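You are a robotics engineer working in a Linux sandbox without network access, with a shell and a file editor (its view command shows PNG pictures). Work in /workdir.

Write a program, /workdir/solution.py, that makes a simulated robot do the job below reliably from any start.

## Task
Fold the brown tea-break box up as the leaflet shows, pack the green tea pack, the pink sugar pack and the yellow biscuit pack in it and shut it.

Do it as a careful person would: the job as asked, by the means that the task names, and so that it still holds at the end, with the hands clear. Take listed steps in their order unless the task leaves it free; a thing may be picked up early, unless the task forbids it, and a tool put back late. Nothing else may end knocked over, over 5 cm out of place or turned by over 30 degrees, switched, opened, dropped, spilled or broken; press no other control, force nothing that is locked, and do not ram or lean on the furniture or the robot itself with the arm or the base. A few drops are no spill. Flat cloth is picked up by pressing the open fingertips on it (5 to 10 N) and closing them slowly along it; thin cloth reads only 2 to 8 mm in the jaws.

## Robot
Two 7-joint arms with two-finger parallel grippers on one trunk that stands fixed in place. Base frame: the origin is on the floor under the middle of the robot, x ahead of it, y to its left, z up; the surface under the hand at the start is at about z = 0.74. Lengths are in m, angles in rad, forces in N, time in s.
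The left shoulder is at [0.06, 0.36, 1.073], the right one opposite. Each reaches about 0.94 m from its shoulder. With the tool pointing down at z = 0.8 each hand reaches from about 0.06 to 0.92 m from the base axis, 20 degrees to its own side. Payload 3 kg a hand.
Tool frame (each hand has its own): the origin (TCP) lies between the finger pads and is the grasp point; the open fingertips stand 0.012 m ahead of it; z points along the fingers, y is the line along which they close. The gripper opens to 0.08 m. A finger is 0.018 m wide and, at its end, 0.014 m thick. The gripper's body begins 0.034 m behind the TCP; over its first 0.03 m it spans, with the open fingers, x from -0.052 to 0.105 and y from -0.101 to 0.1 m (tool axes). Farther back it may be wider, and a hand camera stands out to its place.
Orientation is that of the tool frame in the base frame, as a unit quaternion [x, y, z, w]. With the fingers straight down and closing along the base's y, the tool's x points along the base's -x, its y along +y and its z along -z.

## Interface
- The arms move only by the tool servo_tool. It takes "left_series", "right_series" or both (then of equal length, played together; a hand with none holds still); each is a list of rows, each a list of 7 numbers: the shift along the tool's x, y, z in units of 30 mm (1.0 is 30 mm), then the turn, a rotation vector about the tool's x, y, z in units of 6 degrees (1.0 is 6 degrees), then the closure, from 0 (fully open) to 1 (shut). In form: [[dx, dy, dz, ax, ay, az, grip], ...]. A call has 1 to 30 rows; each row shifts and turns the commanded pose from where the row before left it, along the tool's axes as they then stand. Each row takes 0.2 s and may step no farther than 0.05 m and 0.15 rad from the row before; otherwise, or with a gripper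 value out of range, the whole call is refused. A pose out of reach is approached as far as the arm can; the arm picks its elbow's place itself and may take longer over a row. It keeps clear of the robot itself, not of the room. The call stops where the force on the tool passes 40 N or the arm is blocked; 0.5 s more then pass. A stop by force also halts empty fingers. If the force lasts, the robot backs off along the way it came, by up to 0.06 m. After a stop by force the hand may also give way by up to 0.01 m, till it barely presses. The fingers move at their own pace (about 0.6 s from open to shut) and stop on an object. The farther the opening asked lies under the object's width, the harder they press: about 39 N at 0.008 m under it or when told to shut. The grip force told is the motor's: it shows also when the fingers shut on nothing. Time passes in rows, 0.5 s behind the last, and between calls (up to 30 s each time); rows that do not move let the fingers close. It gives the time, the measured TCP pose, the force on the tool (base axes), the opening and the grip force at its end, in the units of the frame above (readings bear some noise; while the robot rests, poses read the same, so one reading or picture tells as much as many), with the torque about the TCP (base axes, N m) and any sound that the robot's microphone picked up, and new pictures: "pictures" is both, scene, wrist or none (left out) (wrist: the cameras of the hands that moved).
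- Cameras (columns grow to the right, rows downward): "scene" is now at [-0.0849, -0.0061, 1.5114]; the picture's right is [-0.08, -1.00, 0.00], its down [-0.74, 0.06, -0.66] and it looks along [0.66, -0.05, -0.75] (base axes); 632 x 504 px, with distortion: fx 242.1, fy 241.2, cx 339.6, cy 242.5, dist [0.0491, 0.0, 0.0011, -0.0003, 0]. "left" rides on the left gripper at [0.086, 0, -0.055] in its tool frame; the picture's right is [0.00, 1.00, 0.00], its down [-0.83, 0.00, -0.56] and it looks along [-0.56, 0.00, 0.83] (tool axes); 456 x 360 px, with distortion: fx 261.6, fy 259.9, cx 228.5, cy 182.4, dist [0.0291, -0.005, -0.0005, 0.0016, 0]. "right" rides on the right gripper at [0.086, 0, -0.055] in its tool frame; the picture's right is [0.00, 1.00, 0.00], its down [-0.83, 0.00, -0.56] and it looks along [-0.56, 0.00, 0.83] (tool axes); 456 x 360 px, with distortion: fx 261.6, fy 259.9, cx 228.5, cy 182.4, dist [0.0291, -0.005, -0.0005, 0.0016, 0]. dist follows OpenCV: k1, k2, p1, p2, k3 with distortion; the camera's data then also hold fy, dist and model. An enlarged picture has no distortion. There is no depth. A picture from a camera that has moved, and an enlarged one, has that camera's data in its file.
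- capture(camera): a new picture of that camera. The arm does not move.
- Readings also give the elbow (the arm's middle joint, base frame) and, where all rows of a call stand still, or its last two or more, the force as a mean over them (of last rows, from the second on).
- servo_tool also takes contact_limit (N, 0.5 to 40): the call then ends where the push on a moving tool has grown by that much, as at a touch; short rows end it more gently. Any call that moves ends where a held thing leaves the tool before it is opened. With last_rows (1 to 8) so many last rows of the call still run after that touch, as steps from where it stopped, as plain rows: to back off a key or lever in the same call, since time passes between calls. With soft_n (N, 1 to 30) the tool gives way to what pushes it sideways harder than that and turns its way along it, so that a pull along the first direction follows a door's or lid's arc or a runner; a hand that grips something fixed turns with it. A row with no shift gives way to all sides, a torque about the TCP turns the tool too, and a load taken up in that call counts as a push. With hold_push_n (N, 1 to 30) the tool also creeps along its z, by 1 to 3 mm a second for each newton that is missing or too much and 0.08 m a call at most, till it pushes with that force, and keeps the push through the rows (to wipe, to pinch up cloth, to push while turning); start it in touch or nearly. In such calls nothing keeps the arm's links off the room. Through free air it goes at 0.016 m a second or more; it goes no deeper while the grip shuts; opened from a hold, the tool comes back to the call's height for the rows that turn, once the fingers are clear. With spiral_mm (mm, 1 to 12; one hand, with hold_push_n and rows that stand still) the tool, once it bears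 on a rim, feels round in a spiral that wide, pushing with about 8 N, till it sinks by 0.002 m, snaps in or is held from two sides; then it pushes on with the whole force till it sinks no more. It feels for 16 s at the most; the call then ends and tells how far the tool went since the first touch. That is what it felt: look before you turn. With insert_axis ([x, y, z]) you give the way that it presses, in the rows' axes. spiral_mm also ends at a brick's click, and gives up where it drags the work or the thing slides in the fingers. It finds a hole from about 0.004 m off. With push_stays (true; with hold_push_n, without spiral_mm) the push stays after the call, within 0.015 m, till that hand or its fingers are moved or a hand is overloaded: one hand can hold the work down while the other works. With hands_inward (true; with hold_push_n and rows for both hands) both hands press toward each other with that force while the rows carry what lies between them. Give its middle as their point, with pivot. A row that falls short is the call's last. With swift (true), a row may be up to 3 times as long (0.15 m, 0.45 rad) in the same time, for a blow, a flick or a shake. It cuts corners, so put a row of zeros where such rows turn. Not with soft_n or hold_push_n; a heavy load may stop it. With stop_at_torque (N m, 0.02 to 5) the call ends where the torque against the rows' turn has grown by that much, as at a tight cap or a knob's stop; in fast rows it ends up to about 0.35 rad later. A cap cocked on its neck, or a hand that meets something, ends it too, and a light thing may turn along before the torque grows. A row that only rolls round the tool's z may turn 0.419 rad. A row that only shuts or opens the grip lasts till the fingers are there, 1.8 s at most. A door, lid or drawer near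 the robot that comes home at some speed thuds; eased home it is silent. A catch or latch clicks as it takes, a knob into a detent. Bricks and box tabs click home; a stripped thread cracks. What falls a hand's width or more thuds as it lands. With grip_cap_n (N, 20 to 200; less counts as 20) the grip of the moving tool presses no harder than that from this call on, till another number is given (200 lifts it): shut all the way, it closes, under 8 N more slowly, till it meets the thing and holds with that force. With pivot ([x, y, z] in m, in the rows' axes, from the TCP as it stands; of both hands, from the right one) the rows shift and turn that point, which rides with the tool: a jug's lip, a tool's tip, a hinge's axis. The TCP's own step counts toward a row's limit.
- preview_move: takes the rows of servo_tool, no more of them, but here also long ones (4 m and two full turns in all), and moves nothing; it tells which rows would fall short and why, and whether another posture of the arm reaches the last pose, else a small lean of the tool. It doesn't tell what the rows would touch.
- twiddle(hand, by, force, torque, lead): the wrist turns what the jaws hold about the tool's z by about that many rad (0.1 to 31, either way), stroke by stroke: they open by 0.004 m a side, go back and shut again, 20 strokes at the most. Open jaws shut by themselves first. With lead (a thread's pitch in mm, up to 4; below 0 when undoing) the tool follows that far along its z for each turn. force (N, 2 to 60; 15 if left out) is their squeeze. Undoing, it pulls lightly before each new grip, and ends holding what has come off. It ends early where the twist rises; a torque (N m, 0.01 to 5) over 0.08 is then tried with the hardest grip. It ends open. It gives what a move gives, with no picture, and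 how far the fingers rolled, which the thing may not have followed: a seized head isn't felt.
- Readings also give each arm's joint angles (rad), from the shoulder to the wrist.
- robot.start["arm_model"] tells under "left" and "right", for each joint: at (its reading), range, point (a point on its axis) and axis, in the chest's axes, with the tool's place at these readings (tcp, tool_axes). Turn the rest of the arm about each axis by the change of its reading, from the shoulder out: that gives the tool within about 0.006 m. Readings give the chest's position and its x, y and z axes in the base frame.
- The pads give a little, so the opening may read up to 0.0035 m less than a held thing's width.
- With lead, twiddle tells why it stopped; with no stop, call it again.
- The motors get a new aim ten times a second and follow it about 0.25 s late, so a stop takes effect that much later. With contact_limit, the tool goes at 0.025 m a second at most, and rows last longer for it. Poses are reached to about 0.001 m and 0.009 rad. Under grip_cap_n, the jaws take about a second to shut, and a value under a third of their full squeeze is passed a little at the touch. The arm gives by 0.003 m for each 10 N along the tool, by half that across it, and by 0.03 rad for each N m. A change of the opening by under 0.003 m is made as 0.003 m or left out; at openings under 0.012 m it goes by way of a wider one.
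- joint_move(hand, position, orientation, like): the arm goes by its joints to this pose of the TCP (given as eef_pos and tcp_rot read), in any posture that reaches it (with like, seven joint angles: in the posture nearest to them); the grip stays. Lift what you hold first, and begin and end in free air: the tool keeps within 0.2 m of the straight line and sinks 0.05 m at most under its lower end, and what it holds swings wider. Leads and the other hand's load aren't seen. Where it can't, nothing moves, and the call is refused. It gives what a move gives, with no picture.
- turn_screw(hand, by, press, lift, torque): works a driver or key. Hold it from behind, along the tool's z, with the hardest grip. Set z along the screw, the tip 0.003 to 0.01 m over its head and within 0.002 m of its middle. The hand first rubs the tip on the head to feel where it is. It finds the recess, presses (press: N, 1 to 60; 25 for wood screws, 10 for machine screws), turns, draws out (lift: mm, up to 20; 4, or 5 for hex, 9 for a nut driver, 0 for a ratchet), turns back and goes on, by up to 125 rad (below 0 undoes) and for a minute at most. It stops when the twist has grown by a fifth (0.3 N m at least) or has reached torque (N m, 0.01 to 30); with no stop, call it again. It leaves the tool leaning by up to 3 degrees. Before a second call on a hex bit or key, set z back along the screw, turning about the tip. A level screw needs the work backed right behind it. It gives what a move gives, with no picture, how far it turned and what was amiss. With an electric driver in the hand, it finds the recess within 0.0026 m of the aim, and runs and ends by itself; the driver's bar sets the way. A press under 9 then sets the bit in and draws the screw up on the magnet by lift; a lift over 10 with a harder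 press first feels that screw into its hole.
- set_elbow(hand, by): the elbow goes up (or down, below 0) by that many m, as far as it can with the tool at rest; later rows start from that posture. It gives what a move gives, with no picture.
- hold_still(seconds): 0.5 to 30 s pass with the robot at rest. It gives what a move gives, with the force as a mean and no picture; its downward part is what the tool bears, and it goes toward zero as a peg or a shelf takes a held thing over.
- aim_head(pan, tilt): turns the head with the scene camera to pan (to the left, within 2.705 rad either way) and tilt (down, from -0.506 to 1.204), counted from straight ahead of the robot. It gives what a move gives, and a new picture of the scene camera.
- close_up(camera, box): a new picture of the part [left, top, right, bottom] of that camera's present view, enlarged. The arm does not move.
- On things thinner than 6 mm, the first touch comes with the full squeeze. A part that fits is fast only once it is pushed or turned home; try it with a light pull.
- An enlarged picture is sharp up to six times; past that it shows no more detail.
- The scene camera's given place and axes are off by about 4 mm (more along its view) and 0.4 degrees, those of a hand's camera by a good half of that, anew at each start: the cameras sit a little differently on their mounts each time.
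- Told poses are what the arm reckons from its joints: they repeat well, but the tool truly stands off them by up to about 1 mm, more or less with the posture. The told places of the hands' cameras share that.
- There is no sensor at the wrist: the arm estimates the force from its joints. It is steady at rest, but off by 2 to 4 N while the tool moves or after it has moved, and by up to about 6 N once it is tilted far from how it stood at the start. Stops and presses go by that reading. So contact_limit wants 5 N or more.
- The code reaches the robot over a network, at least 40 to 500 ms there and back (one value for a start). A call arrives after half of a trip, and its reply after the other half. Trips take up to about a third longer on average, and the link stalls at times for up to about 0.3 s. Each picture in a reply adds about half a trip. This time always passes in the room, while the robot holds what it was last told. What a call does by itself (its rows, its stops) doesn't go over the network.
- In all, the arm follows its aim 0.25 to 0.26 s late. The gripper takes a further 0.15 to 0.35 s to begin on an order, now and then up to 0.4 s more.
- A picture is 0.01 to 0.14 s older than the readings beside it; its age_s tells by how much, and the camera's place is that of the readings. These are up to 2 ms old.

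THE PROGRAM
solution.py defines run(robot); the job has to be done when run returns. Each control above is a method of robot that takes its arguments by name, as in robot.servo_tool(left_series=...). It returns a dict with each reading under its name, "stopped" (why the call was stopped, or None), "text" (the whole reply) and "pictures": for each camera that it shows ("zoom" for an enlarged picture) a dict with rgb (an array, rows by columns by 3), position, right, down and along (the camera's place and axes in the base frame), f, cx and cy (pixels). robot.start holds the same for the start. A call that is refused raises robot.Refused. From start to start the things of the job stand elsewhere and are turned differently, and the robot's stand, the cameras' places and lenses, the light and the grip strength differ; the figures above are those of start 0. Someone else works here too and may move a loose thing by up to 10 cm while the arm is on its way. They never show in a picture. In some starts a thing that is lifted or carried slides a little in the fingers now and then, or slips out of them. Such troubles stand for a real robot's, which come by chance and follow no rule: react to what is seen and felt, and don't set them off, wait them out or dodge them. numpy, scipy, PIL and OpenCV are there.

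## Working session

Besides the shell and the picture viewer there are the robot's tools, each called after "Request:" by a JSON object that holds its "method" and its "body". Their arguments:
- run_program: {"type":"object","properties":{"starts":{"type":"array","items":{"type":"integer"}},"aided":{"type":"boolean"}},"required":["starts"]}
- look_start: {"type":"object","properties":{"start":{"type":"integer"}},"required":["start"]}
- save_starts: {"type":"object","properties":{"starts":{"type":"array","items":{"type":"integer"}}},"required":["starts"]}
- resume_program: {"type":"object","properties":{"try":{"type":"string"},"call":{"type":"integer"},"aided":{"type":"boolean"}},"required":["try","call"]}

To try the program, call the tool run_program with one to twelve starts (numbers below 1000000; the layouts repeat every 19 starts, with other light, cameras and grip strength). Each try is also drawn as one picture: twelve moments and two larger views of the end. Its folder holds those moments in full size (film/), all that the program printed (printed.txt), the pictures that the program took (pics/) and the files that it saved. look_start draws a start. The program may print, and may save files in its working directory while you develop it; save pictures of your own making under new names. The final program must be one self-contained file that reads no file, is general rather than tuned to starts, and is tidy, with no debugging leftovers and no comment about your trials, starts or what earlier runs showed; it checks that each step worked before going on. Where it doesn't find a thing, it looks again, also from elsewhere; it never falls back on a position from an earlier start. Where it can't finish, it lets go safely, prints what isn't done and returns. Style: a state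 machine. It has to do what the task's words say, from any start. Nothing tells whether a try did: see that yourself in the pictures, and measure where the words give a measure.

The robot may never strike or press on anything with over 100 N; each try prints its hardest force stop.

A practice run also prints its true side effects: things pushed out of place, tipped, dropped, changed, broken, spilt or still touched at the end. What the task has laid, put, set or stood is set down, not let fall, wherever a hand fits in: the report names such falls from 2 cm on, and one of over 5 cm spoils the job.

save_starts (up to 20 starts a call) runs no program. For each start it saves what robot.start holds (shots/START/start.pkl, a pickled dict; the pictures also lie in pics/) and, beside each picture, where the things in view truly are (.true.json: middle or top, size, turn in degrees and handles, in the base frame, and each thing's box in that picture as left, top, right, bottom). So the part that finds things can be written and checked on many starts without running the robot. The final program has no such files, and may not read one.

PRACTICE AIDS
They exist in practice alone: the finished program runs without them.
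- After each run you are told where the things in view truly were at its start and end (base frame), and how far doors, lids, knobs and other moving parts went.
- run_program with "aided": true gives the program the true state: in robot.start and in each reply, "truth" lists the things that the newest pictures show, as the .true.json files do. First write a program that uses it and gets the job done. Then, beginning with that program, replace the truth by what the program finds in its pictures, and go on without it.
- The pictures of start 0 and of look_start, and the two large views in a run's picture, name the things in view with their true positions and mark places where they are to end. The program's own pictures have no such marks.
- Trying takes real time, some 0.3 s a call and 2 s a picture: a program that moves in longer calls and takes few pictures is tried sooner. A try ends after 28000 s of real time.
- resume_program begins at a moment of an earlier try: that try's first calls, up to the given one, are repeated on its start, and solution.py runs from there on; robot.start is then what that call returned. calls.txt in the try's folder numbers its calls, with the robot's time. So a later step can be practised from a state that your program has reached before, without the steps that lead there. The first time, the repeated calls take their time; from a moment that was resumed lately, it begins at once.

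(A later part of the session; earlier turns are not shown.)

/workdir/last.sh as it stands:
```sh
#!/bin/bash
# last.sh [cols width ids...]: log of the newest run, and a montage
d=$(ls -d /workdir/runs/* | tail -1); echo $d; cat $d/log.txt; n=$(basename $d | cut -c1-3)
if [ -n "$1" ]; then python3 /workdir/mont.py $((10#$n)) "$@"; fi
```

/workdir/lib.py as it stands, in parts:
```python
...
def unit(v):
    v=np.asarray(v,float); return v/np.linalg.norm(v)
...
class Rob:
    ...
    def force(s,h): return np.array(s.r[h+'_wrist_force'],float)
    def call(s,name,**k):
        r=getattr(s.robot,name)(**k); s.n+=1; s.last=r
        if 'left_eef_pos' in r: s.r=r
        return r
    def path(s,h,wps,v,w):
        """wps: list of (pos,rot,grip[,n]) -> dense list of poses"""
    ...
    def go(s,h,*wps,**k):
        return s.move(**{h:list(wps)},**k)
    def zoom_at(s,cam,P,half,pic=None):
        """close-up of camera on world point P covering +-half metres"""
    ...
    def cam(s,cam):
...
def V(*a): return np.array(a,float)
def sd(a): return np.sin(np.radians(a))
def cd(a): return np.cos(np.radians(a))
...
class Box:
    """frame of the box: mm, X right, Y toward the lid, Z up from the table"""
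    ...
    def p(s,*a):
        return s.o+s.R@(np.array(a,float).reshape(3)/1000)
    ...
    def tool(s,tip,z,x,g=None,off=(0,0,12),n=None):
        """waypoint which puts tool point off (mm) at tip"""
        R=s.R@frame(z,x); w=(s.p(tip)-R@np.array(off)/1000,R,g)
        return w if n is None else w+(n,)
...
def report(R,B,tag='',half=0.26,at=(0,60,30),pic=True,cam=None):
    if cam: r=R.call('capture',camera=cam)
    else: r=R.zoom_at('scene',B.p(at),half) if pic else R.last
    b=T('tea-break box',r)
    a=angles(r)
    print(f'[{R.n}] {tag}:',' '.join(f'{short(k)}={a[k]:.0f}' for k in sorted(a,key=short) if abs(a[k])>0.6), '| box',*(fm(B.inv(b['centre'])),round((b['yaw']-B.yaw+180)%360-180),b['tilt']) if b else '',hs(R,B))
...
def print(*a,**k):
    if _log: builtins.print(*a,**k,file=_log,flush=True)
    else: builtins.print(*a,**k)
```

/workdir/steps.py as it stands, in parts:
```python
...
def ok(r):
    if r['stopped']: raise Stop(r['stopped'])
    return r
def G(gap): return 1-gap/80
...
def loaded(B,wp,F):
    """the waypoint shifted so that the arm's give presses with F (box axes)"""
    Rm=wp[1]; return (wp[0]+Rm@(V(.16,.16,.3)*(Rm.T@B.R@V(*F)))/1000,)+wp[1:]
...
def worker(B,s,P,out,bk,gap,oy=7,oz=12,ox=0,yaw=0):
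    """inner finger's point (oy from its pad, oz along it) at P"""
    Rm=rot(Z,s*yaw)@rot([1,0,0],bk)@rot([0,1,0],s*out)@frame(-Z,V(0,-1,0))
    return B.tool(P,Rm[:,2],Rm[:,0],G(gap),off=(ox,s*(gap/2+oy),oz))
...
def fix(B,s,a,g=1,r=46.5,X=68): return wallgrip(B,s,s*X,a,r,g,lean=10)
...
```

View /tmp/m.png

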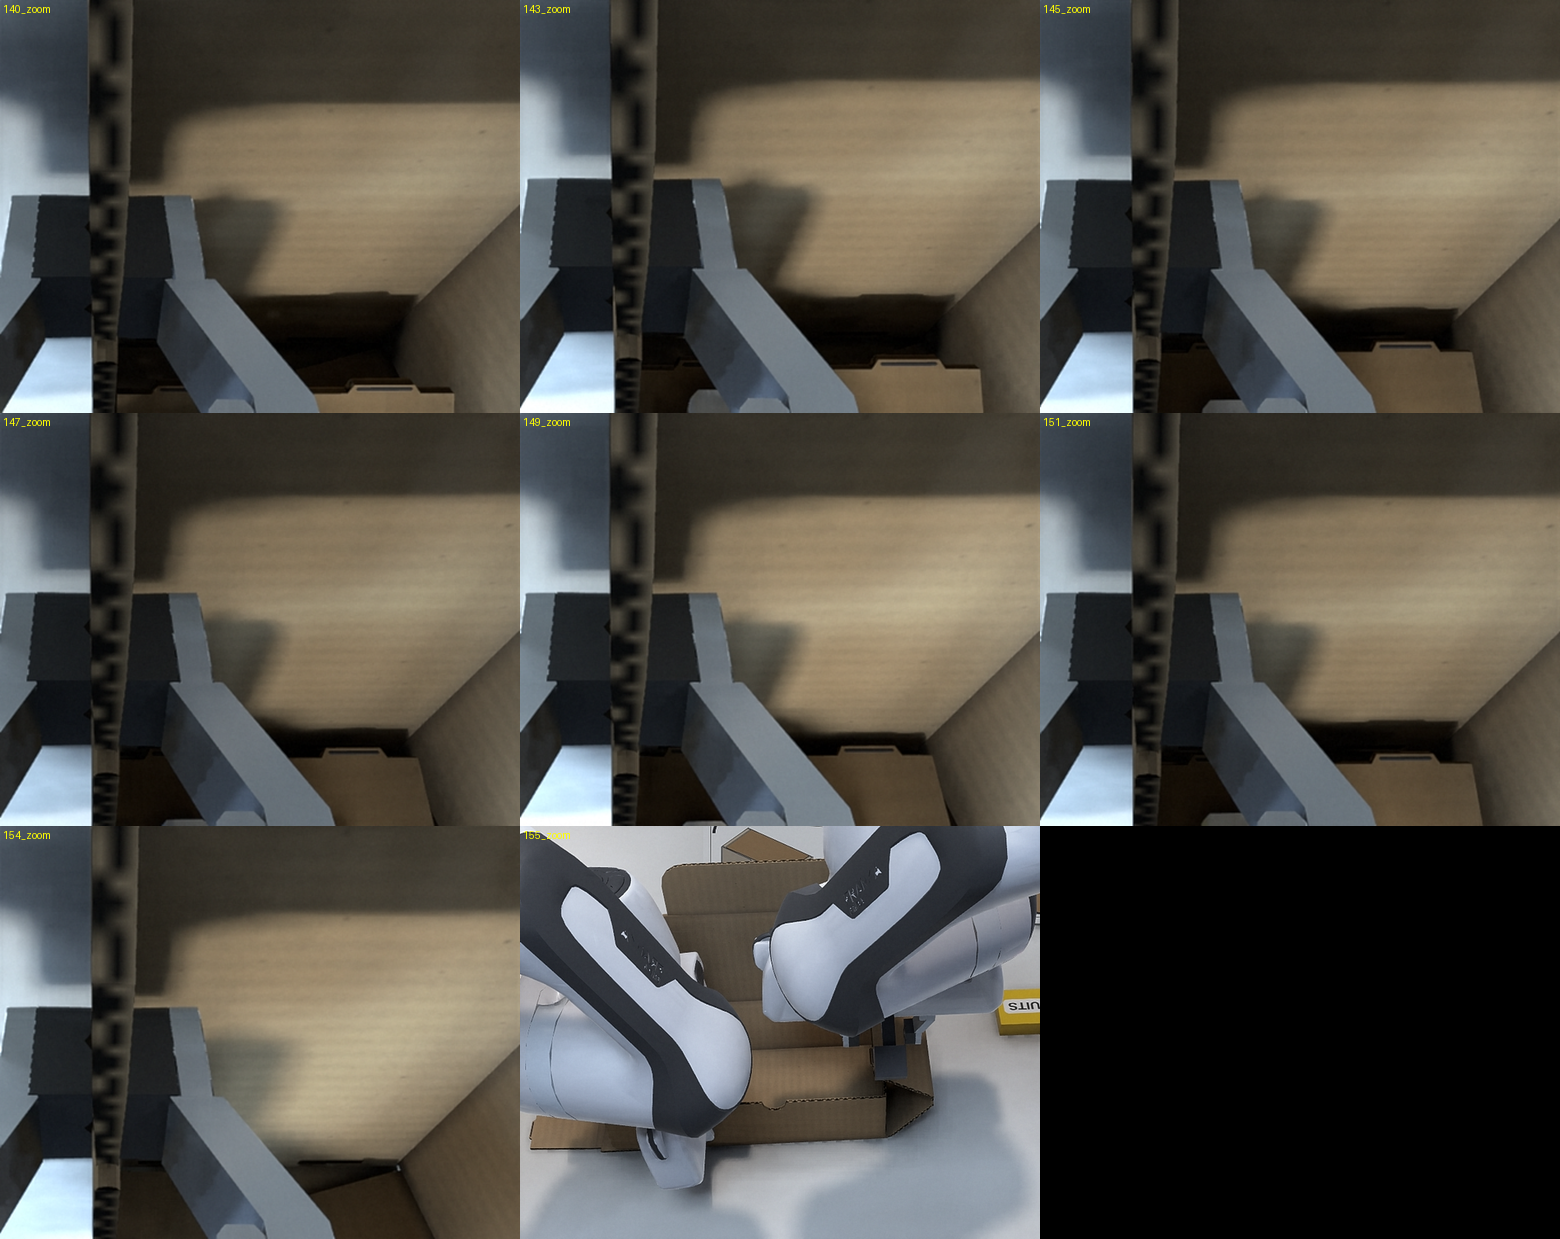

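```bash
cd /workdir; ls runs/044_start1 runs/044_start1/film runs/044_start1/pics; cat mont.py
```

```text
runs/044_start1:
calls.txt
film
film.png
log.txt
pics
printed.txt
solution.py

runs/044_start1/film:
00_156s.png
01_156s.png
02_164s.png
03_164s.png
04_164s.png
05_164s.png
06_173s.png
07_173s.png
08_173s.png
09_173s.png
10_173s.png
11_173s.png

runs/044_start1/pics:
140_zoom.json
140_zoom.png
143_zoom.json
143_zoom.png
145_zoom.json
145_zoom.png
147_zoom.json
147_zoom.png
149_zoom.json
149_zoom.png
151_zoom.json
151_zoom.png
154_zoom.json
154_zoom.png
155_zoom.json
155_zoom.png
#!/usr/bin/env python3
"""mont.py run [cols] [width] [ids...] -> /tmp/m.png"""
import sys, glob, os
from PIL import Image, ImageDraw
run=sys.argv[1]
d=sorted(glob.glob(f'/workdir/runs/{int(run):03d}_*'))[0]
cols=int(sys.argv[2]) if len(sys.argv)>2 else 3
w=int(sys.argv[3]) if len(sys.argv)>3 else 500
fs=[f for f in sorted(glob.glob(d+'/pics/*.png')) if not os.path.basename(f).startswith('000')]
if len(sys.argv)>4:
    sel=[]
    for a in sys.argv[4:]:
        if ':' in a:
            i,j=a.split(':'); sel+=fs[int(i) if i else None:int(j) if j else None]
        else: sel.append(fs[int(a)])
    fs=sel
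if not fs: print("no pictures"); sys.exit()
h=int(w*0.795); rows=(len(fs)+cols-1)//cols
W=Image.new('RGB',(cols*w,rows*h))
for i,f in enumerate(fs):
    im=Image.open(f).convert('RGB').resize((w,h),Image.LANCZOS)
    ImageDraw.Draw(im).text((3,3),os.path.basename(f)[:-4],fill=(255,255,0))
    W.paste(im,((i%cols)*w,(i//cols)*h))
W.save('/tmp/m.png'); print(len(fs),W.size)
```

```bash
cd /workdir; cat > solution.py <<'EOF'
import sys; sys.path.insert(0,'/workdir')
from steps import *
def run(robot):
    R=Rob(robot); R.cam('scene')
    B=Box(.53,0.05,-90); s=1; h='right'
    R.cmd['left']=loaded(B,fix(B,-1,90),(0,0,-15))[:2]
    def rep(tag):
        R.zoom_at('left',B.p(90,0,25),0.09); report(R,B,tag,pic=False)
    def S(x,z,gap): return worker(B,s,V(s*(x-gap/2),-30,z),0,0,gap,oy=0)
    try:
        R.cmd['right']=S(84,44,42)[:2]; R.grip['right']=G(42)
        ok(R.go(h,S(85,34,42),v=0.03))
        ok(R.go(h,S(89,34,34)+(2,),S(93,34,26)+(2,),S(96,34,18)+(2,),S(97,34,0)+(4,))); rep('0')
        for z in (29,24,20,17):
            r=ok(R.go(h,S(99,z,0),v=0.012)); rep(str(z))
            if 'click' in r['text']: print('CLICK',r['text'][-200:])
        ok(R.go(h,S(100,24,40)+(5,))); rep('open')
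        ok(R.go(h,S(100,110,40))); rep('up')
    except Stop: rep('stop')
EOF
```

```text
(no output)
```

Request:
{"method": "resume_program", "body": {"try": "043_start1", "call": 112, "aided": true}}

```text
start 1: the program ran to its end; ended at 176 s after 15 calls; force stops 0; side effects: tea mailer front is still touched; picture: runs/045_start1/film.png
truly, at the start (base frame, m): brown tea-break box middle [0.456, 0.022, 0.741], turned -88.0 degrees; green tea pack middle [0.764, 0.262, 0.749], turned 165.0 degrees; brown tea-break box inside top [0.46, 0.022, 0.743], turned -88.0 degrees; pink sugar pack middle [0.527, -0.311, 0.748], turned -104.0 degrees; yellow biscuit pack middle [0.62, -0.225, 0.749], turned 92.0 degrees; brown tea-break box right lid wing middle [0.639, -0.088, 0.741], turned to 0.0 degrees (shut 90.0, open 0.0); brown tea-break box right inner wall middle [0.462, -0.182, 0.741], turned to 0.0 degrees (shut 90.0, open 0.0); brown tea-break box right back ear middle [0.549, -0.102, 0.741], turned to 0.0 degrees (shut 90.0, open 0.0); brown tea-break box left back ear middle [0.541, 0.15, 0.741], turned to 0.0 degrees (shut 90.0, open 0.0); brown tea-break box right wall top middle [0.461, -0.148, 0.741], turned to 0.0 degrees (shut 90.0, open 0.0); brown tea-break box left lid wing middle [0.633, 0.142, 0.741], turned to 0.0 degrees (shut 90.0, open 0.0); brown tea-break box left outer wall middle [0.452, 0.157, 0.741], turned to -0.0 degrees (shut 90.0, open 0.0); brown tea-break box left wall top middle [0.451, 0.191, 0.741], turned to 0.0 degrees (shut 90.0, open 0.0); brown tea-break box back wall middle [0.547, 0.024, 0.741], turned to -0.0 degrees (shut 90.0, open 0.0); brown tea-break box right outer wall middle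 [0.46, -0.113, 0.741], turned to -0.0 degrees (shut 90.0, open 0.0); brown tea-break box left inner wall middle [0.45, 0.226, 0.741], turned to 0.0 degrees (shut 90.0, open 0.0)
truly, at the end (base frame, m): brown tea-break box middle [0.531, 0.049, 0.742], turned -90.0 degrees; brown tea-break box inside top [0.535, 0.049, 0.743], turned -90.0 degrees; pink sugar pack middle [0.527, -0.311, 0.748], turned -104.0 degrees; yellow biscuit pack middle [0.622, -0.225, 0.749], turned 90.0 degrees; brown tea-break box left front ear middle [0.471, 0.175, 0.772], turned to -0.0 degrees (shut 90.0, open 0.0); brown tea-break box right inner wall middle [0.532, -0.066, 0.81], turned to 70.5 degrees (shut 90.0, open 0.0); brown tea-break box front wall middle [0.472, 0.049, 0.773], turned to 89.3 degrees (shut 90.0, open 0.0); brown tea-break box right wall top middle [0.532, -0.094, 0.794], turned to 35.0 degrees (shut 90.0, open 0.0); brown tea-break box right front ear middle [0.498, -0.053, 0.772], turned to 86.2 degrees (shut 90.0, open 0.0); brown tea-break box right lid wing middle [0.594, -0.066, 0.862], turned to 8.1 degrees (shut 90.0, open 0.0); brown tea-break box left outer wall middle [0.53, 0.184, 0.742], turned to 0.1 degrees (shut 90.0, open 0.0); brown tea-break box right outer wall middle [0.532, -0.074, 0.766], turned to 50.7 degrees (shut 90.0, open 0.0); brown tea-break box right back ear middle [0.569, -0.055, 0.775], turned to 80.0 degrees (shut 90.0, open 0.0); brown tea-break box left back ear middle [0.594, 0.176, 0.771], turned to -1.1 degrees (shut 90.0, open 0.0); brown tea-break box lid middle [0.597, 0.049, 0.861], turned to 10.8 degrees (shut 90.0, open 0.0); brown tea-break box back wall middle [0.595, 0.049, 0.773], turned to 81.5 degrees (shut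 90.0, open 0.0)
truly, parts that move: brown tea-break box right lid wing turns from 90 (shut) to 0 (open) degrees: 0 at the start, 0 to 8.1 on the way, 8.1 at the end; brown tea-break box right inner wall turns from 90 (shut) to 0 (open) degrees: 0 at the start, 0 to 123.4 on the way, 70.5 at the end; brown tea-break box right back ear turns from 90 (shut) to 0 (open) degrees: 0 at the start, 0 to 93.7 on the way, 80 at the end; brown tea-break box left back ear turns from 90 (shut) to 0 (open) degrees: 0 at the start, -1.1 to 0 on the way, -1.1 at the end; brown tea-break box right wall top turns from 90 (shut) to 0 (open) degrees: 0 at the start, 0 to 58.2 on the way, 35 at the end; brown tea-break box left lid wing turns from 90 (shut) to 0 (open) degrees: 0 at the start, 0 to 0 on the way, 0 at the end; brown tea-break box left outer wall turns from 90 (shut) to 0 (open) degrees: -0 at the start, -0 to 0.1 on the way, 0.1 at the end; brown tea-break box left wall top turns from 90 (shut) to 0 (open) degrees: 0 at the start, -0.2 to 0 on the way, -0.2 at the end
```

```bash
cd /workdir; ./last.sh 4 400
```

```text
/workdir/runs/045_start1
[3] 0: B=78 F=89 L=11 rBe=89 rFe=90 rI=113 rO=90 rT=44 | box (1,1,1) 0 0 | l(-62.9,-58.9,30.7) F(1,-4,11) g2.9 | r(95.4,-29.9,34.7) F(-4,-1,2) g22.0 e-0.20
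[5] 29: B=79 F=89 L=11 rBe=89 rFe=90 rI=115 rO=90 rT=47 | box (1,1,1) 0 0 | l(-62.9,-59.0,30.6) F(1,-4,10) g2.9 | r(97.1,-29.9,33.2) F(-3,-3,11) g18.7 e-0.20
[7] 24: B=80 F=89 L=11 rBe=90 rFe=90 rI=123 rO=90 rT=54 | box (1,1,1) 0 0 | l(-63.1,-58.9,30.5) F(-0,-4,10) g2.9 | r(101.1,-29.9,30.4) F(6,-6,18) g9.4 e-0.20
[9] 20: B=81 F=89 L=11 rBe=90 rFe=90 rI=122 rO=90 rT=56 | box (1,1,1) 0 0 | l(-63.3,-58.8,30.5) F(-0,-3,10) g2.9 | r(101.1,-29.6,30.0) F(9,-9,27) g9.0 e-0.20
[11] 17: B=81 F=89 L=11 rBe=90 rFe=90 rI=121 rO=90 rT=58 | box (1,1,1) 0 0 | l(-63.4,-58.7,30.5) F(0,-2,8) g2.9 | r(101.1,-28.4,27.3) F(9,-7,26) g8.6 e-0.20
[13] open: B=82 F=89 L=11 rBe=89 rFe=90 rI=104 rO=89 rT=55 | box (1,1,1) 0 0 | l(-63.4,-58.8,30.4) F(0,-3,8) g2.9 | r(100.7,-29.7,23.7) F(-0,1,1) g40.0 e-0.20
[15] up: B=82 F=89 L=11 rBe=80 rFe=86 rI=70 rO=51 rT=35 | box (1,1,2) 0 0 | l(-63.3,-58.8,30.4) F(0,-2,6) g2.9 | r(100.9,-30.3,109.2) F(-0,0,1) g40.0 e-0.24
8 (1600, 636)
```

```bash
cd /workdir; cat > solution.py <<'EOF'
import sys; sys.path.insert(0,'/workdir')
from steps import *
def run(robot):
    R=Rob(robot); R.cam('scene')
    B=Box(.53,0.05,-90); s=1; h='right'
    R.cmd['left']=loaded(B,fix(B,-1,90),(0,0,-15))[:2]
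    def rep(tag):
        r=R.r
        if 'click' in r['text']: print('CLICK',r['text'][-200:])
        R.zoom_at('left',B.p(90,0,25),0.09); report(R,B,tag,pic=False)
    def S(x,z,gap): return worker(B,s,V(s*(x-gap/2),-30,z),0,0,gap,oy=0)
    try:
        R.cmd['right']=S(84,44,42)[:2]; R.grip['right']=G(42)
        ok(R.go(h,S(85,34,42),S(85,27,42),v=0.03)); rep('27')
        for z in (22,18,15,12):
            r=ok(R.go(h,S(85,z,42),v=0.012)); rep(str(z))
            if R.force(h)[2]>24: break
        ok(R.go(h,S(89,z,34)+(2,),S(93,z,26)+(2,))); rep('26')
        ok(R.go(h,S(96,z,18)+(2,),S(99,z,0)+(6,))); rep('0')
        ok(R.go(h,S(100,24,40)+(5,))); rep('open')
        ok(R.go(h,S(100,110,40))); rep('up')
    except Stop: rep('stop')
EOF
```

```text
(no output)
```

Request:
{"method": "resume_program", "body": {"try": "043_start1", "call": 112, "aided": true}}

```text
start 1: the program ran to its end; ended at 178 s after 18 calls; force stops 0; side effects: tea mailer front is still touched; picture: runs/046_start1/film.png
truly, at the start (base frame, m): brown tea-break box middle [0.456, 0.022, 0.741], turned -88.0 degrees; green tea pack middle [0.764, 0.262, 0.749], turned 165.0 degrees; brown tea-break box inside top [0.46, 0.022, 0.743], turned -88.0 degrees; pink sugar pack middle [0.527, -0.311, 0.748], turned -104.0 degrees; yellow biscuit pack middle [0.62, -0.225, 0.749], turned 92.0 degrees; brown tea-break box right lid wing middle [0.639, -0.088, 0.741], turned to 0.0 degrees (shut 90.0, open 0.0); brown tea-break box right inner wall middle [0.462, -0.182, 0.741], turned to 0.0 degrees (shut 90.0, open 0.0); brown tea-break box right back ear middle [0.549, -0.102, 0.741], turned to 0.0 degrees (shut 90.0, open 0.0); brown tea-break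 box left back ear middle [0.541, 0.15, 0.741], turned to 0.0 degrees (shut 90.0, open 0.0); brown tea-break box right wall top middle [0.461, -0.148, 0.741], turned to 0.0 degrees (shut 90.0, open 0.0); brown tea-break box left lid wing middle [0.633, 0.142, 0.741], turned to 0.0 degrees (shut 90.0, open 0.0); brown tea-break box left outer wall middle [0.452, 0.157, 0.741], turned to -0.0 degrees (shut 90.0, open 0.0); brown tea-break box left wall top middle [0.451, 0.191, 0.741], turned to 0.0 degrees (shut 90.0, open 0.0); brown tea-break box back wall middle [0.547, 0.024, 0.741], turned to -0.0 degrees (shut 90.0, open 0.0); brown tea-break box right outer wall middle [0.46, -0.113, 0.741], turned to -0.0 degrees (shut 90.0, open 0.0); brown tea-break box left inner wall middle [0.45, 0.226, 0.741], turned to 0.0 degrees (shut 90.0, open 0.0)
truly, at the end (base frame, m): brown tea-break box middle [0.531, 0.049, 0.742], turned -90.0 degrees; brown tea-break box inside top [0.535, 0.049, 0.743], turned -90.0 degrees; pink sugar pack middle [0.527, -0.311, 0.748], turned -104.0 degrees; yellow biscuit pack middle [0.622, -0.225, 0.749], turned 90.0 degrees; brown tea-break box right inner wall middle [0.531, -0.069, 0.813], turned to 63.2 degrees (shut 90.0, open 0.0); brown tea-break box left front ear middle [0.471, 0.175, 0.772], turned to -0.0 degrees (shut 90.0, open 0.0); brown tea-break box front wall middle [0.471, 0.048, 0.773], turned to 89.4 degrees (shut 90.0, open 0.0); brown tea-break box right wall top middle [0.532, -0.095, 0.794], turned to 35.0 degrees (shut 90.0, open 0.0); brown tea-break box right front ear middle [0.498, -0.053, 0.772], turned to 86.2 degrees (shut 90.0, open 0.0); brown tea-break box right lid wing middle [0.597, -0.066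, 0.862], turned to 8.1 degrees (shut 90.0, open 0.0); brown tea-break box left outer wall middle [0.53, 0.184, 0.742], turned to 0.1 degrees (shut 90.0, open 0.0); brown tea-break box right outer wall middle [0.531, -0.075, 0.766], turned to 50.5 degrees (shut 90.0, open 0.0); brown tea-break box right back ear middle [0.57, -0.056, 0.776], turned to 78.9 degrees (shut 90.0, open 0.0); brown tea-break box left back ear middle [0.595, 0.175, 0.771], turned to -1.1 degrees (shut 90.0, open 0.0); brown tea-break box lid middle [0.599, 0.049, 0.861], turned to 10.8 degrees (shut 90.0, open 0.0); brown tea-break box back wall middle [0.595, 0.049, 0.773], turned to 80.3 degrees (shut 90.0, open 0.0)
truly, parts that move: brown tea-break box right lid wing turns from 90 (shut) to 0 (open) degrees: 0 at the start, 0 to 8.1 on the way, 8.1 at the end; brown tea-break box right inner wall turns from 90 (shut) to 0 (open) degrees: 0 at the start, 0 to 113.3 on the way, 63.2 at the end; brown tea-break box right back ear turns from 90 (shut) to 0 (open) degrees: 0 at the start, 0 to 93.7 on the way, 78.9 at the end; brown tea-break box left back ear turns from 90 (shut) to 0 (open) degrees: 0 at the start, -1.1 to 0 on the way, -1.1 at the end; brown tea-break box right wall top turns from 90 (shut) to 0 (open) degrees: 0 at the start, 0 to 56.8 on the way, 35 at the end; brown tea-break box left lid wing turns from 90 (shut) to 0 (open) degrees: 0 at the start, 0 to 0 on the way, 0 at the end; brown tea-break box left outer wall turns from 90 (shut) to 0 (open) degrees: -0 at the start, -0 to 0.1 on the way, 0.1 at the end; brown tea-break box left wall top turns from 90 (shut) to 0 (open) degrees: 0 at the start, -0.2 to 0 on the way, -0.2 at the end
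```

```bash
cd /workdir; ./last.sh
```

```text
/workdir/runs/046_start1
[2] 27: B=77 F=90 L=11 rBe=89 rFe=89 rI=92 rO=88 rT=50 | box (0,1,1) 1 0 | l(-63.9,-59.2,30.8) F(-1,-4,9) g2.9 | r(85.1,-29.4,27.5) F(-2,-1,5) g42.8 e-0.20
[4] 22: B=77 F=90 L=11 rBe=90 rFe=90 rI=98 rO=89 rT=46 | box (0,1,1) 1 0 | l(-63.9,-59.2,30.8) F(-1,-3,6) g2.9 | r(85.5,-29.1,24.5) F(0,-1,7) g42.8 e-0.19
[6] 18: B=78 F=90 L=11 rBe=92 rFe=90 rI=96 rO=90 rT=47 | box (0,1,1) 1 0 | l(-63.9,-59.3,30.7) F(-2,-5,10) g2.9 | r(84.1,-28.9,23.9) F(-0,-3,16) g42.8 e-0.20
[8] 15: B=78 F=89 L=11 rBe=92 rFe=90 rI=94 rO=90 rT=50 | box (0,1,1) 1 0 | l(-63.8,-59.3,30.7) F(-1,-4,10) g2.9 | r(84.0,-28.9,23.7) F(-0,-4,20) g42.8 e-0.20
[10] 12: B=78 F=89 L=11 rBe=93 rFe=90 rI=91 rO=90 rT=52 | box (0,1,1) 1 0 | l(-63.8,-59.3,30.6) F(-1,-3,7) g2.9 | r(83.8,-28.7,23.5) F(2,-6,28) g42.8 e-0.20
[12] 26: B=79 F=89 L=11 rBe=89 rFe=90 rI=102 rO=89 rT=52 | box (0,1,1) 1 0 | l(-63.8,-59.3,30.6) F(-1,-3,8) g2.9 | r(90.3,-28.8,23.3) F(-4,-2,27) g31.7 e-0.19
[14] 0: B=80 F=89 L=11 rBe=89 rFe=90 rI=113 rO=90 rT=51 | box (0,1,1) 1 0 | l(-63.7,-59.3,30.5) F(-1,-3,7) g2.9 | r(95.2,-28.5,23.8) F(-6,-4,25) g21.2 e-0.20
[16] open: B=80 F=89 L=11 rBe=89 rFe=90 rI=102 rO=89 rT=57 | box (1,1,1) 0 0 | l(-63.0,-59.1,30.4) F(1,-3,7) g2.9 | r(100.4,-30.0,23.3) F(-2,0,2) g40.3 e-0.20
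[18] up: B=80 F=89 L=11 rBe=79 rFe=86 rI=63 rO=50 rT=35 | box (1,1,2) 0 0 | l(-63.0,-59.1,30.4) F(1,-2,6) g2.9 | r(100.5,-30.3,109.5) F(1,-0,0) g40.0 e-0.24
```

```bash
cd /workdir
cat runs/040_start1/solution.py; cat runs/040_start1/log.txt; cat runs/040_start1/calls.txt | tail -32; cat runs/041_start1/solution.py; cat runs/041_start1/log.txt; cat model.py
```

```text
import sys; sys.path.insert(0,'/workdir')
from steps import *
def run(robot):
    R=Rob(robot); R.cam('scene')
    B=Box(.485,0,-90); s=1; h='right'
    def rep(tag,Bx=B): report(R,Bx,tag,half=0.2,at=(0,0,60))
    n=unit([s*0.34,0.94,0]); t=V(n[1],-n[0],0)*s
    def E(a,b,dz=0):
        r=np.interp(a,[50,90,143,156],[158.5,145,145,140]); z=-sd(22)*t-cd(22)*Z
        return B.tool(V(s*120,59+r*cd(a)+1.5*sd(a),1.0+r*sd(a)+dz)-b*n,z,t,1,off=(9,s*14,12))
    try:
        for a in (149,154,159):
            ok(R.go(h,E(a,3),v=0.06)); rep(a)
        R.call('hold_still',seconds=15); rep('held')
        ok(R.go(h,*[E(a,3) for a in range(150,80,-10)],E(70,0),v=0.1)); rep('released')
        R.call('hold_still',seconds=20); rep('later')
    except Stop: pass
[2] 149: B=137 F=67 L=14 lBe=-3 rBe=-3 rLw=17 | box (2,-3,2) -2 0 | l(-213.2,1.7,5.2) F(-3,-5,19) g79.9 | r(116.3,-49.3,77.8) F(1,-1,4) e-0.32
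[4] 154: B=139 F=67 L=18 lBe=-6 rBe=-6 rLw=20 | box (2,-3,2) -2 0 | l(-213.2,1.7,5.2) F(-3,-5,18) g79.9 | r(116.4,-53.9,66.4) F(1,0,4) e-0.33
[6] 159: B=141 F=61 L=24 lBe=-9 rFe=-2 rLw=20 | box (2,-4,2) -2 0 | l(-213.1,1.8,5.2) F(-4,-5,18) g79.9 | r(116.4,-57.5,55.0) F(-1,2,4) e-0.34
[8] held: B=141 F=61 L=24 lBe=-11 rFe=-2 rLw=20 | box (2,-4,2) -2 0 | l(-213.1,1.8,5.2) F(-3,-4,17) g79.9 | r(116.6,-57.8,54.7) F(-0,2,4) e-0.34
[10] released: B=82 F=61 L=11 Tuck=1 lBe=-1 rBe=-1 rLw=8 | box (2,-3,2) -2 0 | l(-213.1,2.0,5.2) F(-3,-4,18) g79.9 | r(116.5,127.8,146.4) F(2,-2,1) e-0.33
[12] later: B=82 F=61 L=11 Tuck=1 lBe=-1 rBe=-1 rLw=8 | box (3,-3,2) -2 0 | l(-213.0,2.1,5.3) F(-3,-4,17) g79.9 | r(116.8,128.3,145.8) F(1,-2,1) e-0.33
27 37.8 s servo_tool
28 37.9 s capture
29 38.0 s close_up
30 39.5 s servo_tool
31 39.6 s capture
32 42.0 s servo_tool
33 42.1 s capture
34 49.7 s hold_still
35 49.8 s capture
36 54.3 s servo_tool
37 54.3 s capture
38 58.0 s servo_tool
39 59.0 s servo_tool
40 60.4 s servo_tool
41 61.5 s servo_tool
42 61.6 s capture
43 63.9 s servo_tool
44 63.9 s capture
45 68.8 s servo_tool
46 68.9 s capture
47 69.9 s servo_tool
48 70.0 s close_up
49 71.0 s servo_tool
50 71.1 s close_up
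51 72.2 s servo_tool
52 72.2 s close_up
53 87.9 s hold_still
54 88.0 s close_up
55 92.0 s servo_tool
56 92.1 s close_up
57 112.7 s hold_still
58 112.8 s close_up
import sys; sys.path.insert(0,'/workdir')
from steps import *
def run(robot):
    R=Rob(robot); R.cam('scene')
    B=Box(.482,-.003,-92); B2=Box(.53,0.05,-90)
    def rep(tag,Bx=B2): report(R,Bx,tag,half=0.15,at=(110,0,60))
    def no(tag): pass
    try:
        ok(R.move(left=[up(here(R,'left'),8)],v=0.03))
        ok(R.move(left=[up(here(R,'left'),110)],right=[shift(here(R,'right'),B,90,10,0),(B.p(240,0,190),DOWN,0)]))
        take_front(R,B,-1,63)
        ok(R.go('left',up(fix(B,-1,80),1),up(fix(B2,-1,80),1),v=0.06,w=0.3)); ok(R.go('left',loaded(B2,fix(B2,-1,80),(0,0,-22)),v=0.012)); rep('dragged')
        ear(R,B2,1,-1,80,no)
        ear(R,B2,1,1,80,rep)
        raise_flap(R,B2,1,no)
        roll(R,B2,1,rep)
    except Stop: pass
[8] dragged: B=80 F=79 L=11 lBe=-1 rFe=-2 | box (0,1,2) 0 0 | l(-64.4,-64.2,30.4) F(-2,-6,17) g2.9 | r(293.3,-56.1,177.2) F(-1,-0,0) g79.9 e-0.34
[16] at ear: B=80 F=79 lBe=-1 rBe=-1 rLw=8 | box (-1,3,2) 1 0 | l(-64.3,-63.5,29.9) F(-0,-4,15) g2.9 | r(195.5,116.2,34.4) F(0,0,0) g79.9 e-0.30
[18] top: B=78 F=79 lBe=-1 rBe=131 rFe=83 rLw=8 | box (-2,4,2) 2 0 | l(-64.6,-63.2,29.7) F(-2,-4,15) g2.9 | r(123.5,40.5,42.2) F(1,-1,3) g79.9 e-0.14
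[21] released: B=76 F=79 lBe=-1 rBe=76 rFe=82 rLw=8 | box (-1,3,2) 2 0 | l(-64.3,-63.2,29.5) F(-2,-3,13) g2.9 | r(229.5,27.8,91.6) F(1,-1,1) g79.9 e-0.20
[24]  | l(-64.2,-63.4,29.4) F(-2,-4,14) g2.9 | r(201.7,-28.5,2.9) F(1,-2,6) g79.9 e-0.26
0:1.0/5.2 0:0.9/5.1 0:0.9/4.9 3:0.9/4.4 7:1.1/4.6 12:1.2/4.5 18:1.4/1.5 25:2.6/-2.8
[38] lead: B=76 F=79 lBe=-1 rBe=76 rFe=83 | box (0,2,2) 1 0 | l(-64.1,-63.6,29.0) F(-0,-5,13) g2.9 | r(241.1,-29.3,55.3) F(2,-0,-0) g42.1 e-0.28
[40] up: B=76 F=79 lBe=-1 rBe=76 rFe=83 rLw=8 | box (0,2,2) 1 0 | l(-64.0,-63.7,28.9) F(-0,-3,10) g2.9 | r(160.6,-28.8,103.2) F(1,-1,1) g42.1 e-0.27
[42] F90: B=76 F=90 lBe=-1 rBe=76 rFe=82 rLw=8 | box (0,1,1) 1 0 | l(-64.7,-58.7,29.6) F(-1,-3,6) g2.9 | r(146.2,-28.8,105.7) F(-0,-0,1) g42.1 e-0.27
[44] 135: B=76 F=90 lBe=-1 rBe=76 rFe=82 rLw=8 | box (0,1,2) 1 0 | l(-64.5,-58.5,29.5) F(1,-4,8) g2.9 | r(111.4,-28.6,93.9) F(-1,-1,1) g42.1 e-0.25
[46] 180: B=76 F=90 lBe=-1 rBe=76 rFe=82 rLw=8 | box (0,1,2) 1 0 | l(-64.5,-58.4,29.5) F(0,-4,8) g2.9 | r(100.5,-28.6,67.6) F(-1,-0,1) g42.1 e-0.23
[48] 54: B=76 F=90 rBe=76 rFe=82 rLw=8 | box (0,1,1) 1 0 | l(-64.5,-58.4,29.5) F(1,-2,5) g2.9 | r(92.6,-28.7,53.5) F(1,-1,1) g42.1 e-0.22
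[50] 44: B=76 F=90 rBe=76 rFe=82 rLw=8 | box (0,1,1) 1 0 | l(-64.5,-58.4,29.5) F(1,-3,6) g2.9 | r(88.2,-28.7,43.8) F(0,-0,2) g42.1 e-0.22
[52] 32: B=76 F=90 rBe=76 rFe=82 rLw=8 | box (0,1,2) 1 0 | l(-64.5,-58.3,29.4) F(1,-4,8) g2.9 | r(87.1,-28.4,31.1) F(-0,-1,2) g42.1 e-0.21
[54] 26: B=76 F=90 rBe=76 rFe=83 rLw=8 | box (0,1,2) 1 0 | l(-64.6,-58.3,29.4) F(1,-3,7) g2.9 | r(95.3,-28.7,31.2) F(-0,-1,2) g25.9 e-0.22
[56] 10: B=76 F=90 lBe=-1 rBe=76 rFe=83 rLw=8 | box (0,1,2) 1 0 | l(-64.6,-58.3,29.4) F(1,-4,9) g2.9 | r(101.0,-28.5,31.2) F(-1,-2,0) g10.1 e-0.22
[58] 0: B=76 F=90 lBe=-1 rBe=76 rFe=89 rLw=8 | box (0,2,1) 1 0 | l(-64.4,-58.3,29.4) F(1,-3,8) g2.9 | r(100.6,-28.6,31.3) F(-3,-2,0) g2.9 e-0.22
ts allow a turn about the tool's z of: [1.396, -4.887]
chest position: [-0.0002, -0.0001, 1.0731]
chest axes: [[1.0, 0.0, 0.0001], [0.0, 1.0, 0.0], [-0.0001, 0.0, 1.0]]
head pan, tilt: [-0.056, 0.846]
[60] open: B=76 F=90 lBe=-1 rBe=76 rFe=83 rLw=8 | box (0,2,2) 1 0 | l(-64.4,-58.3,29.4) F(1,-3,8) g2.9 | r(100.6,-28.6,31.4) F(-1,-1,0) g39.6 e-0.22
"""kinematics + rough clearance model (development only)"""
import numpy as np, pickle
from scipy.spatial.transform import Rotation as Rot
from lib import V, rot, frame, unit, sd, cd, Box, DOWN
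_st=pickle.load(open('/workdir/shots/0/start.pkl','rb')); AM=_st['arm_model']; CH=np.array([0,0,1.073])
def rodr(a,t):
    K=np.array([[0,-a[2],a[1]],[a[2],0,-a[0]],[-a[1],a[0],0]]); return np.eye(3)+np.sin(t)*K+(1-np.cos(t))*K@K
class Arm:
    def __init__(s,h):
        m=AM[h]; s.h=h; s.ey=None; s.q0=np.array(m['at']); s.lim=np.array(m['range']); s.P=np.array(m['point'])+CH; s.A=np.array([unit(a) for a in m['axis']])
        s.tcp=np.array(m['tcp'])+CH; s.R0=Rot.from_matrix(np.array(m['tool_axes']).T).as_matrix()
    def fk(s,q):
        R=np.eye(3); t=np.zeros(3); P=[];A=[]
        for i in range(7):
            P.append(R@s.P[i]+t); A.append(R@s.A[i])
            Ri=rodr(s.A[i],q[i]-s.q0[i]); t=t+R@(s.P[i]-Ri@s.P[i]); R=R@Ri
        return R@s.tcp+t, R@s.R0, np.array(P), np.array(A)
    def ik(s,p,R,q,it=60,null=0.05):
        q=q.copy(); mid=s.lim.mean(1); half=(s.lim[:,1]-s.lim[:,0])/2
        for k in range(it):
            p0,R0,P,A=s.fk(q); e=np.r_[p-p0,0.3*Rot.from_matrix(R@R0.T).as_rotvec()]
            J=np.vstack([np.cross(A,p0-P).T,0.3*A.T]); err=np.linalg.norm(e)
            if err<2e-4 and k>3: break
            Ji=J.T@np.linalg.inv(J@J.T+1e-4*np.eye(6))
            u=(q-mid)/half; g=-null*(u**7*4+0.3*(q-s.q0)/half)
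            if s.ey is not None:
                Je=np.r_[np.cross(A[:3],P[3]-P[:3])[:,1],0,0,0,0]; g=-null*u**7*2+Je*(s.ey-P[3][1])*14
            dq=Ji@e+(np.eye(7)-Ji@J)@g*(k<it-8); dq*=min(1,0.3/max(1e-9,abs(dq).max()))
            q=np.clip(q+dq,s.lim[:,0]+0.02,s.lim[:,1]-0.02)
        return q,err
    def margin(s,q): return np.minimum(q-s.lim[:,0],s.lim[:,1]-q)
    def spheres(s,q):
        p,R,P,A=s.fk(q); out=[]
        def cap(a,b,r,n): out.extend([(*(a+(b-a)*t),r) for t in np.linspace(0,1,n)])
        z=R[:,2]
        cap(p-z*0.135,p-z*0.235,0.047,4)
        cap(P[5]-A[5]*0.03,P[5]+A[5]*0.03,0.055,3); cap(P[5],p-z*0.207,0.05,3)
        sg=SIDE[s.h]
        cap(P[5]+A[5]*0.06*sg,P[5]+A[5]*0.085*sg,0.045,2)
        cap(P[5]+A[5]*0.085*sg,P[5]+A[5]*0.06*sg-A[4]*FORE[s.h]*0.16,0.035,5)
        cap(P[5]-A[4]*FORE[s.h]*0.19,P[5]-A[4]*FORE[s.h]*0.36,0.06,4)
        cap(P[3]-A[3]*0.05,P[3]+A[3]*0.05,0.065,3); cap(P[1],P[2],0.065,6)
        return np.array(out)
ARMS={h:Arm(h) for h in ('left','right')}
FORE={h:np.sign(a.A[4]@(a.P[5]-a.P[3])) for h,a in ARMS.items()}
SIDE={h:np.sign(a.A[5][1])*(1 if h=='right' else -1) for h,a in ARMS.items()}
def _box(x0,x1,y0,y1,z0,z1,st=5):
    ax=[np.linspace(a,b,max(2,int(abs(b-a)/st)+1)) for a,b in ((x0,x1),(y0,y1),(z0,z1))]
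    G=np.stack(np.meshgrid(*ax,indexing='ij'),-1); m=np.ones(G.shape[:3],bool); m[1:-1,1:-1,1:-1]=False
    return G[m]
def _body():
    b=_box(-1,1,-101,101,-34,-104,6); b=np.vstack([b,_box(-1,1,-101,101,-34,-36,6)*[0.5,1,1]])
    b[:,0]*=np.interp(-b[:,2],[34,104],[19,26])
    c=_box(-12,12,-13,13,-14,14); c=c@rot([0,1,0],-34).T+[93,0,-62]
    st=np.vstack([_box(-5,5,-5,5,-5,5,10)+V(25,0,-85)+(V(85,0,-62)-V(25,0,-85))*t for t in np.linspace(0,1,10)])
    return {'body':b,'cw':_box(-52,-30,-25,25,-48,-85),'cam':np.vstack([c,st])}
BODY=_body()
def hand_parts(gap):
    t=_box(-9,9,0,14,-7,12,3); f=_box(-10.5,10.5,0,1,-7,-34,3)
    f[:,1]=np.where(f[:,1]>0.5,np.interp(-f[:,2],[7,28],[14,26]),np.interp(-f[:,2],[7,28],[8,18]))
    def two(a): a=a+[0,gap/2,0]; return np.vstack([a,a*[1,-1,1]])
    return dict(BODY,tip=two(t),flare=two(f))
# ---- box panels: name -> (parent, hinge point, axis, polygon)
def _mir(p): return [(-x,y) for x,y in p]
EAR=[(100,61),(150,61),(153,65),(153,103),(130,117),(100,118.5)]
WING=[(92,124),(103,127),(115,135),(130,151),(145.5,171),(145.5,208),(92,227)]
PAN={'base':(None,None,None,[(-103.3,-59),(103.3,-59),(103.3,59),(-103.3,59)]),
 'F':('base',(0,-59),(-1,0),[(-100,-59),(-100,-120.5),(100,-120.5),(100,-59)]),
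 'B':('base',(0,59),(1,0),[(-100,59),(100,59),(100,120.5),(-100,120.5)]),
 'L':('B',(0,122),(1,0),[(-92,122),(92,122),(92,236.5),(-92,236.5)]),
 'Tuck':('L',(0,236.5),(1,0),[(-88,236.5),(88,236.5),(88,275),(75,292.6),(-75,292.6),(-88,275)])}
for k,sg in (('r',1),('l',-1)):
    m=(lambda p:p) if sg>0 else _mir
    PAN[k+'O']=('base',(sg*103.3,0),(0,-sg),m([(103.3,-59.5),(166.3,-59.5),(166.3,59.5),(103.3,59.5)]))
    PAN[k+'T']=(k+'O',(sg*166.3,0),(0,-sg),m([(166.3,-55.5),(173.1,-55.5),(173.1,55.5),(166.3,55.5)]))
    PAN[k+'I']=(k+'T',(sg*173.1,0),(0,-sg),m([(173.1,-55.5),(232.5,-52.5),(232.5,52.5),(173.1,55.5)]))
    PAN[k+'Be']=('B',(sg*100,0),(0,-sg),m(EAR)); PAN[k+'Fe']=('F',(sg*100,0),(0,-sg),m([(x,-y) for x,y in EAR]))
    PAN[k+'Lw']=('L',(sg*92,0),(0,-sg),m(WING))
def panel_frames(ang):
    Fr={}
    for n,(par,pt,ax,poly) in PAN.items():
        if par is None: Ri=rot([-1,0,0],ang.get('tilt',0)); Fr[n]=(Ri,V(0,59,1.5)-Ri@V(0,59,1.5)); continue
        R,t=Fr[par]; Ri=rot([*ax,0],ang.get(n,0)); P=V(*pt,1.5); Fr[n]=(R@Ri,t+R@(P-Ri@P))
    return Fr
def poly_dist(Q,poly):
    poly=np.array(poly,float); a=poly; b=np.roll(poly,-1,0); e=b-a
    d=Q[:,None,:2]-a; t=np.clip((d*e).sum(-1)/(e*e).sum(-1),0,1); dist=np.linalg.norm(d-t[...,None]*e,axis=-1).min(1)
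    cr=e[:,0]*d[...,1]-e[:,1]*d[...,0]; inside=(cr>=0).all(1)|(cr<=0).all(1)
    return np.hypot(np.where(inside,0,dist),Q[:,2]-1.5)-1.5
class World:
    def __init__(s,B,q=None):
        s.B=B; s.q=q or {h:a.q0.copy() for h,a in ARMS.items()}; s.gap={'left':0,'right':0}; s.err={}
    def set(s,h,wp,steps=6):
        a=ARMS[h]; p0,R0,_,_=a.fk(s.q[h]); rv=Rot.from_matrix(R0.T@wp[1]).as_rotvec()
        n=max(1,int(np.linalg.norm(rv)/0.25),int(np.linalg.norm(wp[0]-p0)/0.06))
        for i in range(1,n+1):
            s.q[h],s.err[h]=a.ik(p0+(wp[0]-p0)*i/n,R0@Rot.from_rotvec(rv*i/n).as_matrix(),s.q[h],it=25)
        if wp[2] is not None: s.gap[h]=80*(1-wp[2])
    def cloud(s,h):
        p,R,_,_=ARMS[h].fk(s.q[h]); out={}
        for k,P in hand_parts(s.gap[h]).items(): out[k]=np.c_[((p+P@R.T/1000)-s.B.o)@s.B.R*1000,np.zeros(len(P))]
        S=ARMS[h].spheres(s.q[h]); out['arm']=np.c_[(S[:,:3]-s.B.o)@s.B.R*1000,S[:,3]*1000]
        return out
    def check(s,ang,hands=('left','right'),lim=12):
        from scipy.spatial import cKDTree
        Fr=panel_frames(ang); C={h:s.cloud(h) for h in hands}; res={}
        for h in hands:
            for k,P in C[h].items():
                if k!='tip': res[f'{h[0]}.{k}-table']=(P[:,2]-P[:,3]).min()
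                for n,(R,t) in Fr.items(): res[f'{h[0]}.{k}-{n}']=(poly_dist((P[:,:3]-t)@R,PAN[n][3])-P[:,3]).min()
        out={k:v for k,v in res.items() if v<(lim if '.tip' not in k else 3)}
        if len(hands)==2:
            best=(1e9,'')
            for k,P in C['left'].items():
                for j,Q in C['right'].items():
                    if k=='arm' or j=='arm': d=(np.linalg.norm(P[:,None,:3]-Q[None,:,:3],axis=-1)-P[:,None,3]-Q[None,:,3]).min()
                    else: d=cKDTree(P[:,:3]).query(Q[:,:3])[0].min()
                    if k=='arm' and j=='arm': out['AA']=d
                    else: best=min(best,(d,f'LR.{k}-{j}'))
            if best[0]<30: out[best[1]]=best[0]
        for h in hands:
            m=ARMS[h].margin(s.q[h]); 
            if m.min()<0.25: out[f'{h[0]}.j{m.argmin()+1}']=np.degrees(m.min())
            S=ARMS[h].spheres(s.q[h]); wy=(S[:,1]-S[:,3]).min()+0.58
            if wy<0.08: out['wall']=wy*1000
            if s.err.get(h,0)>1e-3: out[f'{h[0]}.IKERR']=s.err[h]*1000
        return out
    def draw(s,ang,hands=('left','right'),sc=1.0,size=420):
        import cv2
        Fr=panel_frames(ang); ims=[]
        for ex,ey,c in (((1,0,0),(0,1,0),(0,40,0)),((1,0,0),(0,0,1),(0,0,150)),((0,1,0),(0,0,1),(0,40,150))):
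            im=np.full((size,size,3),255,np.uint8); M=np.array([ex,np.negative(ey)],float)*sc*size/520
            f=lambda P:((P-c)@M.T+size/2).round().astype(np.int32)
            for h in hands:
                col=(220,60,60) if h=='right' else (60,60,220)
                for k,P in s.cloud(h).items():
                    for (u,v),r in zip(f(P[:,:3]),P[:,3]): cv2.circle(im,(int(u),int(v)),int(r*sc*size/520),col if k!='arm' else tuple(int(160+x/3) for x in col),1 if r else -1)
            for n,(R,t) in Fr.items():
                P=np.c_[np.array(PAN[n][3]),np.full(len(PAN[n][3]),1.5)]@R.T+t; cv2.polylines(im,[f(P)],True,(120,70,0),1,cv2.LINE_AA)
            ims.append(im)
        return np.hstack(ims)
def show(d): return ' '.join(f'{k}={v:.0f}' for k,v in d.items())
```

```bash
cd /workdir; cat > solution.py <<'EOF'
import sys; sys.path.insert(0,'/workdir')
from steps import *
def run(robot):
    R=Rob(robot); R.cam('scene')
    B=Box(.482,-.002,-92); s=1; h='right'
    def rep(tag,Bx=B): report(R,Bx,tag,half=0.2,at=(0,0,60))
    n=unit([s*0.34,0.94,0]); t=V(n[1],-n[0],0)*s
    def E(a,b,dz=0):
        r=np.interp(a,[50,90,143,156],[158.5,145,145,140]); z=-sd(22)*t-cd(22)*Z
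        return B.tool(V(s*120,59+r*cd(a)+1.5*sd(a),1.0+r*sd(a)+dz)-b*n,z,t,1,off=(9,s*14,12))
    def P(a,r,X=75):
        return B.tool(V(s*X,59+r*cd(a)+1.5*sd(a),1.5+r*sd(a)-1.5*cd(a)),V(-s*sd(10),0,-cd(10)),V(s,0,0),1,off=(0,s*14,12))
    try:
        rep('start')
        ok(R.go(h,P(140,140),v=0.08)); rep('lid')
        ok(R.go(h,P(138,52),v=0.08)); rep('wall')
        for a in (146,152,158,164):
            ok(R.go(h,P(a,52),v=0.03)); rep(a)
            if R.force(h)[2]>22: break
        R.call('hold_still',seconds=12); rep('held')
        ok(R.go(h,P(138,52),P(135,140),E(135,3),v=0.1)); rep('back')
        ok(R.go(h,*[E(a,3) for a in range(130,80,-10)],E(70,0),v=0.1)); rep('released')
    except Stop: rep('stop')
EOF
```

```text
(no output)
```

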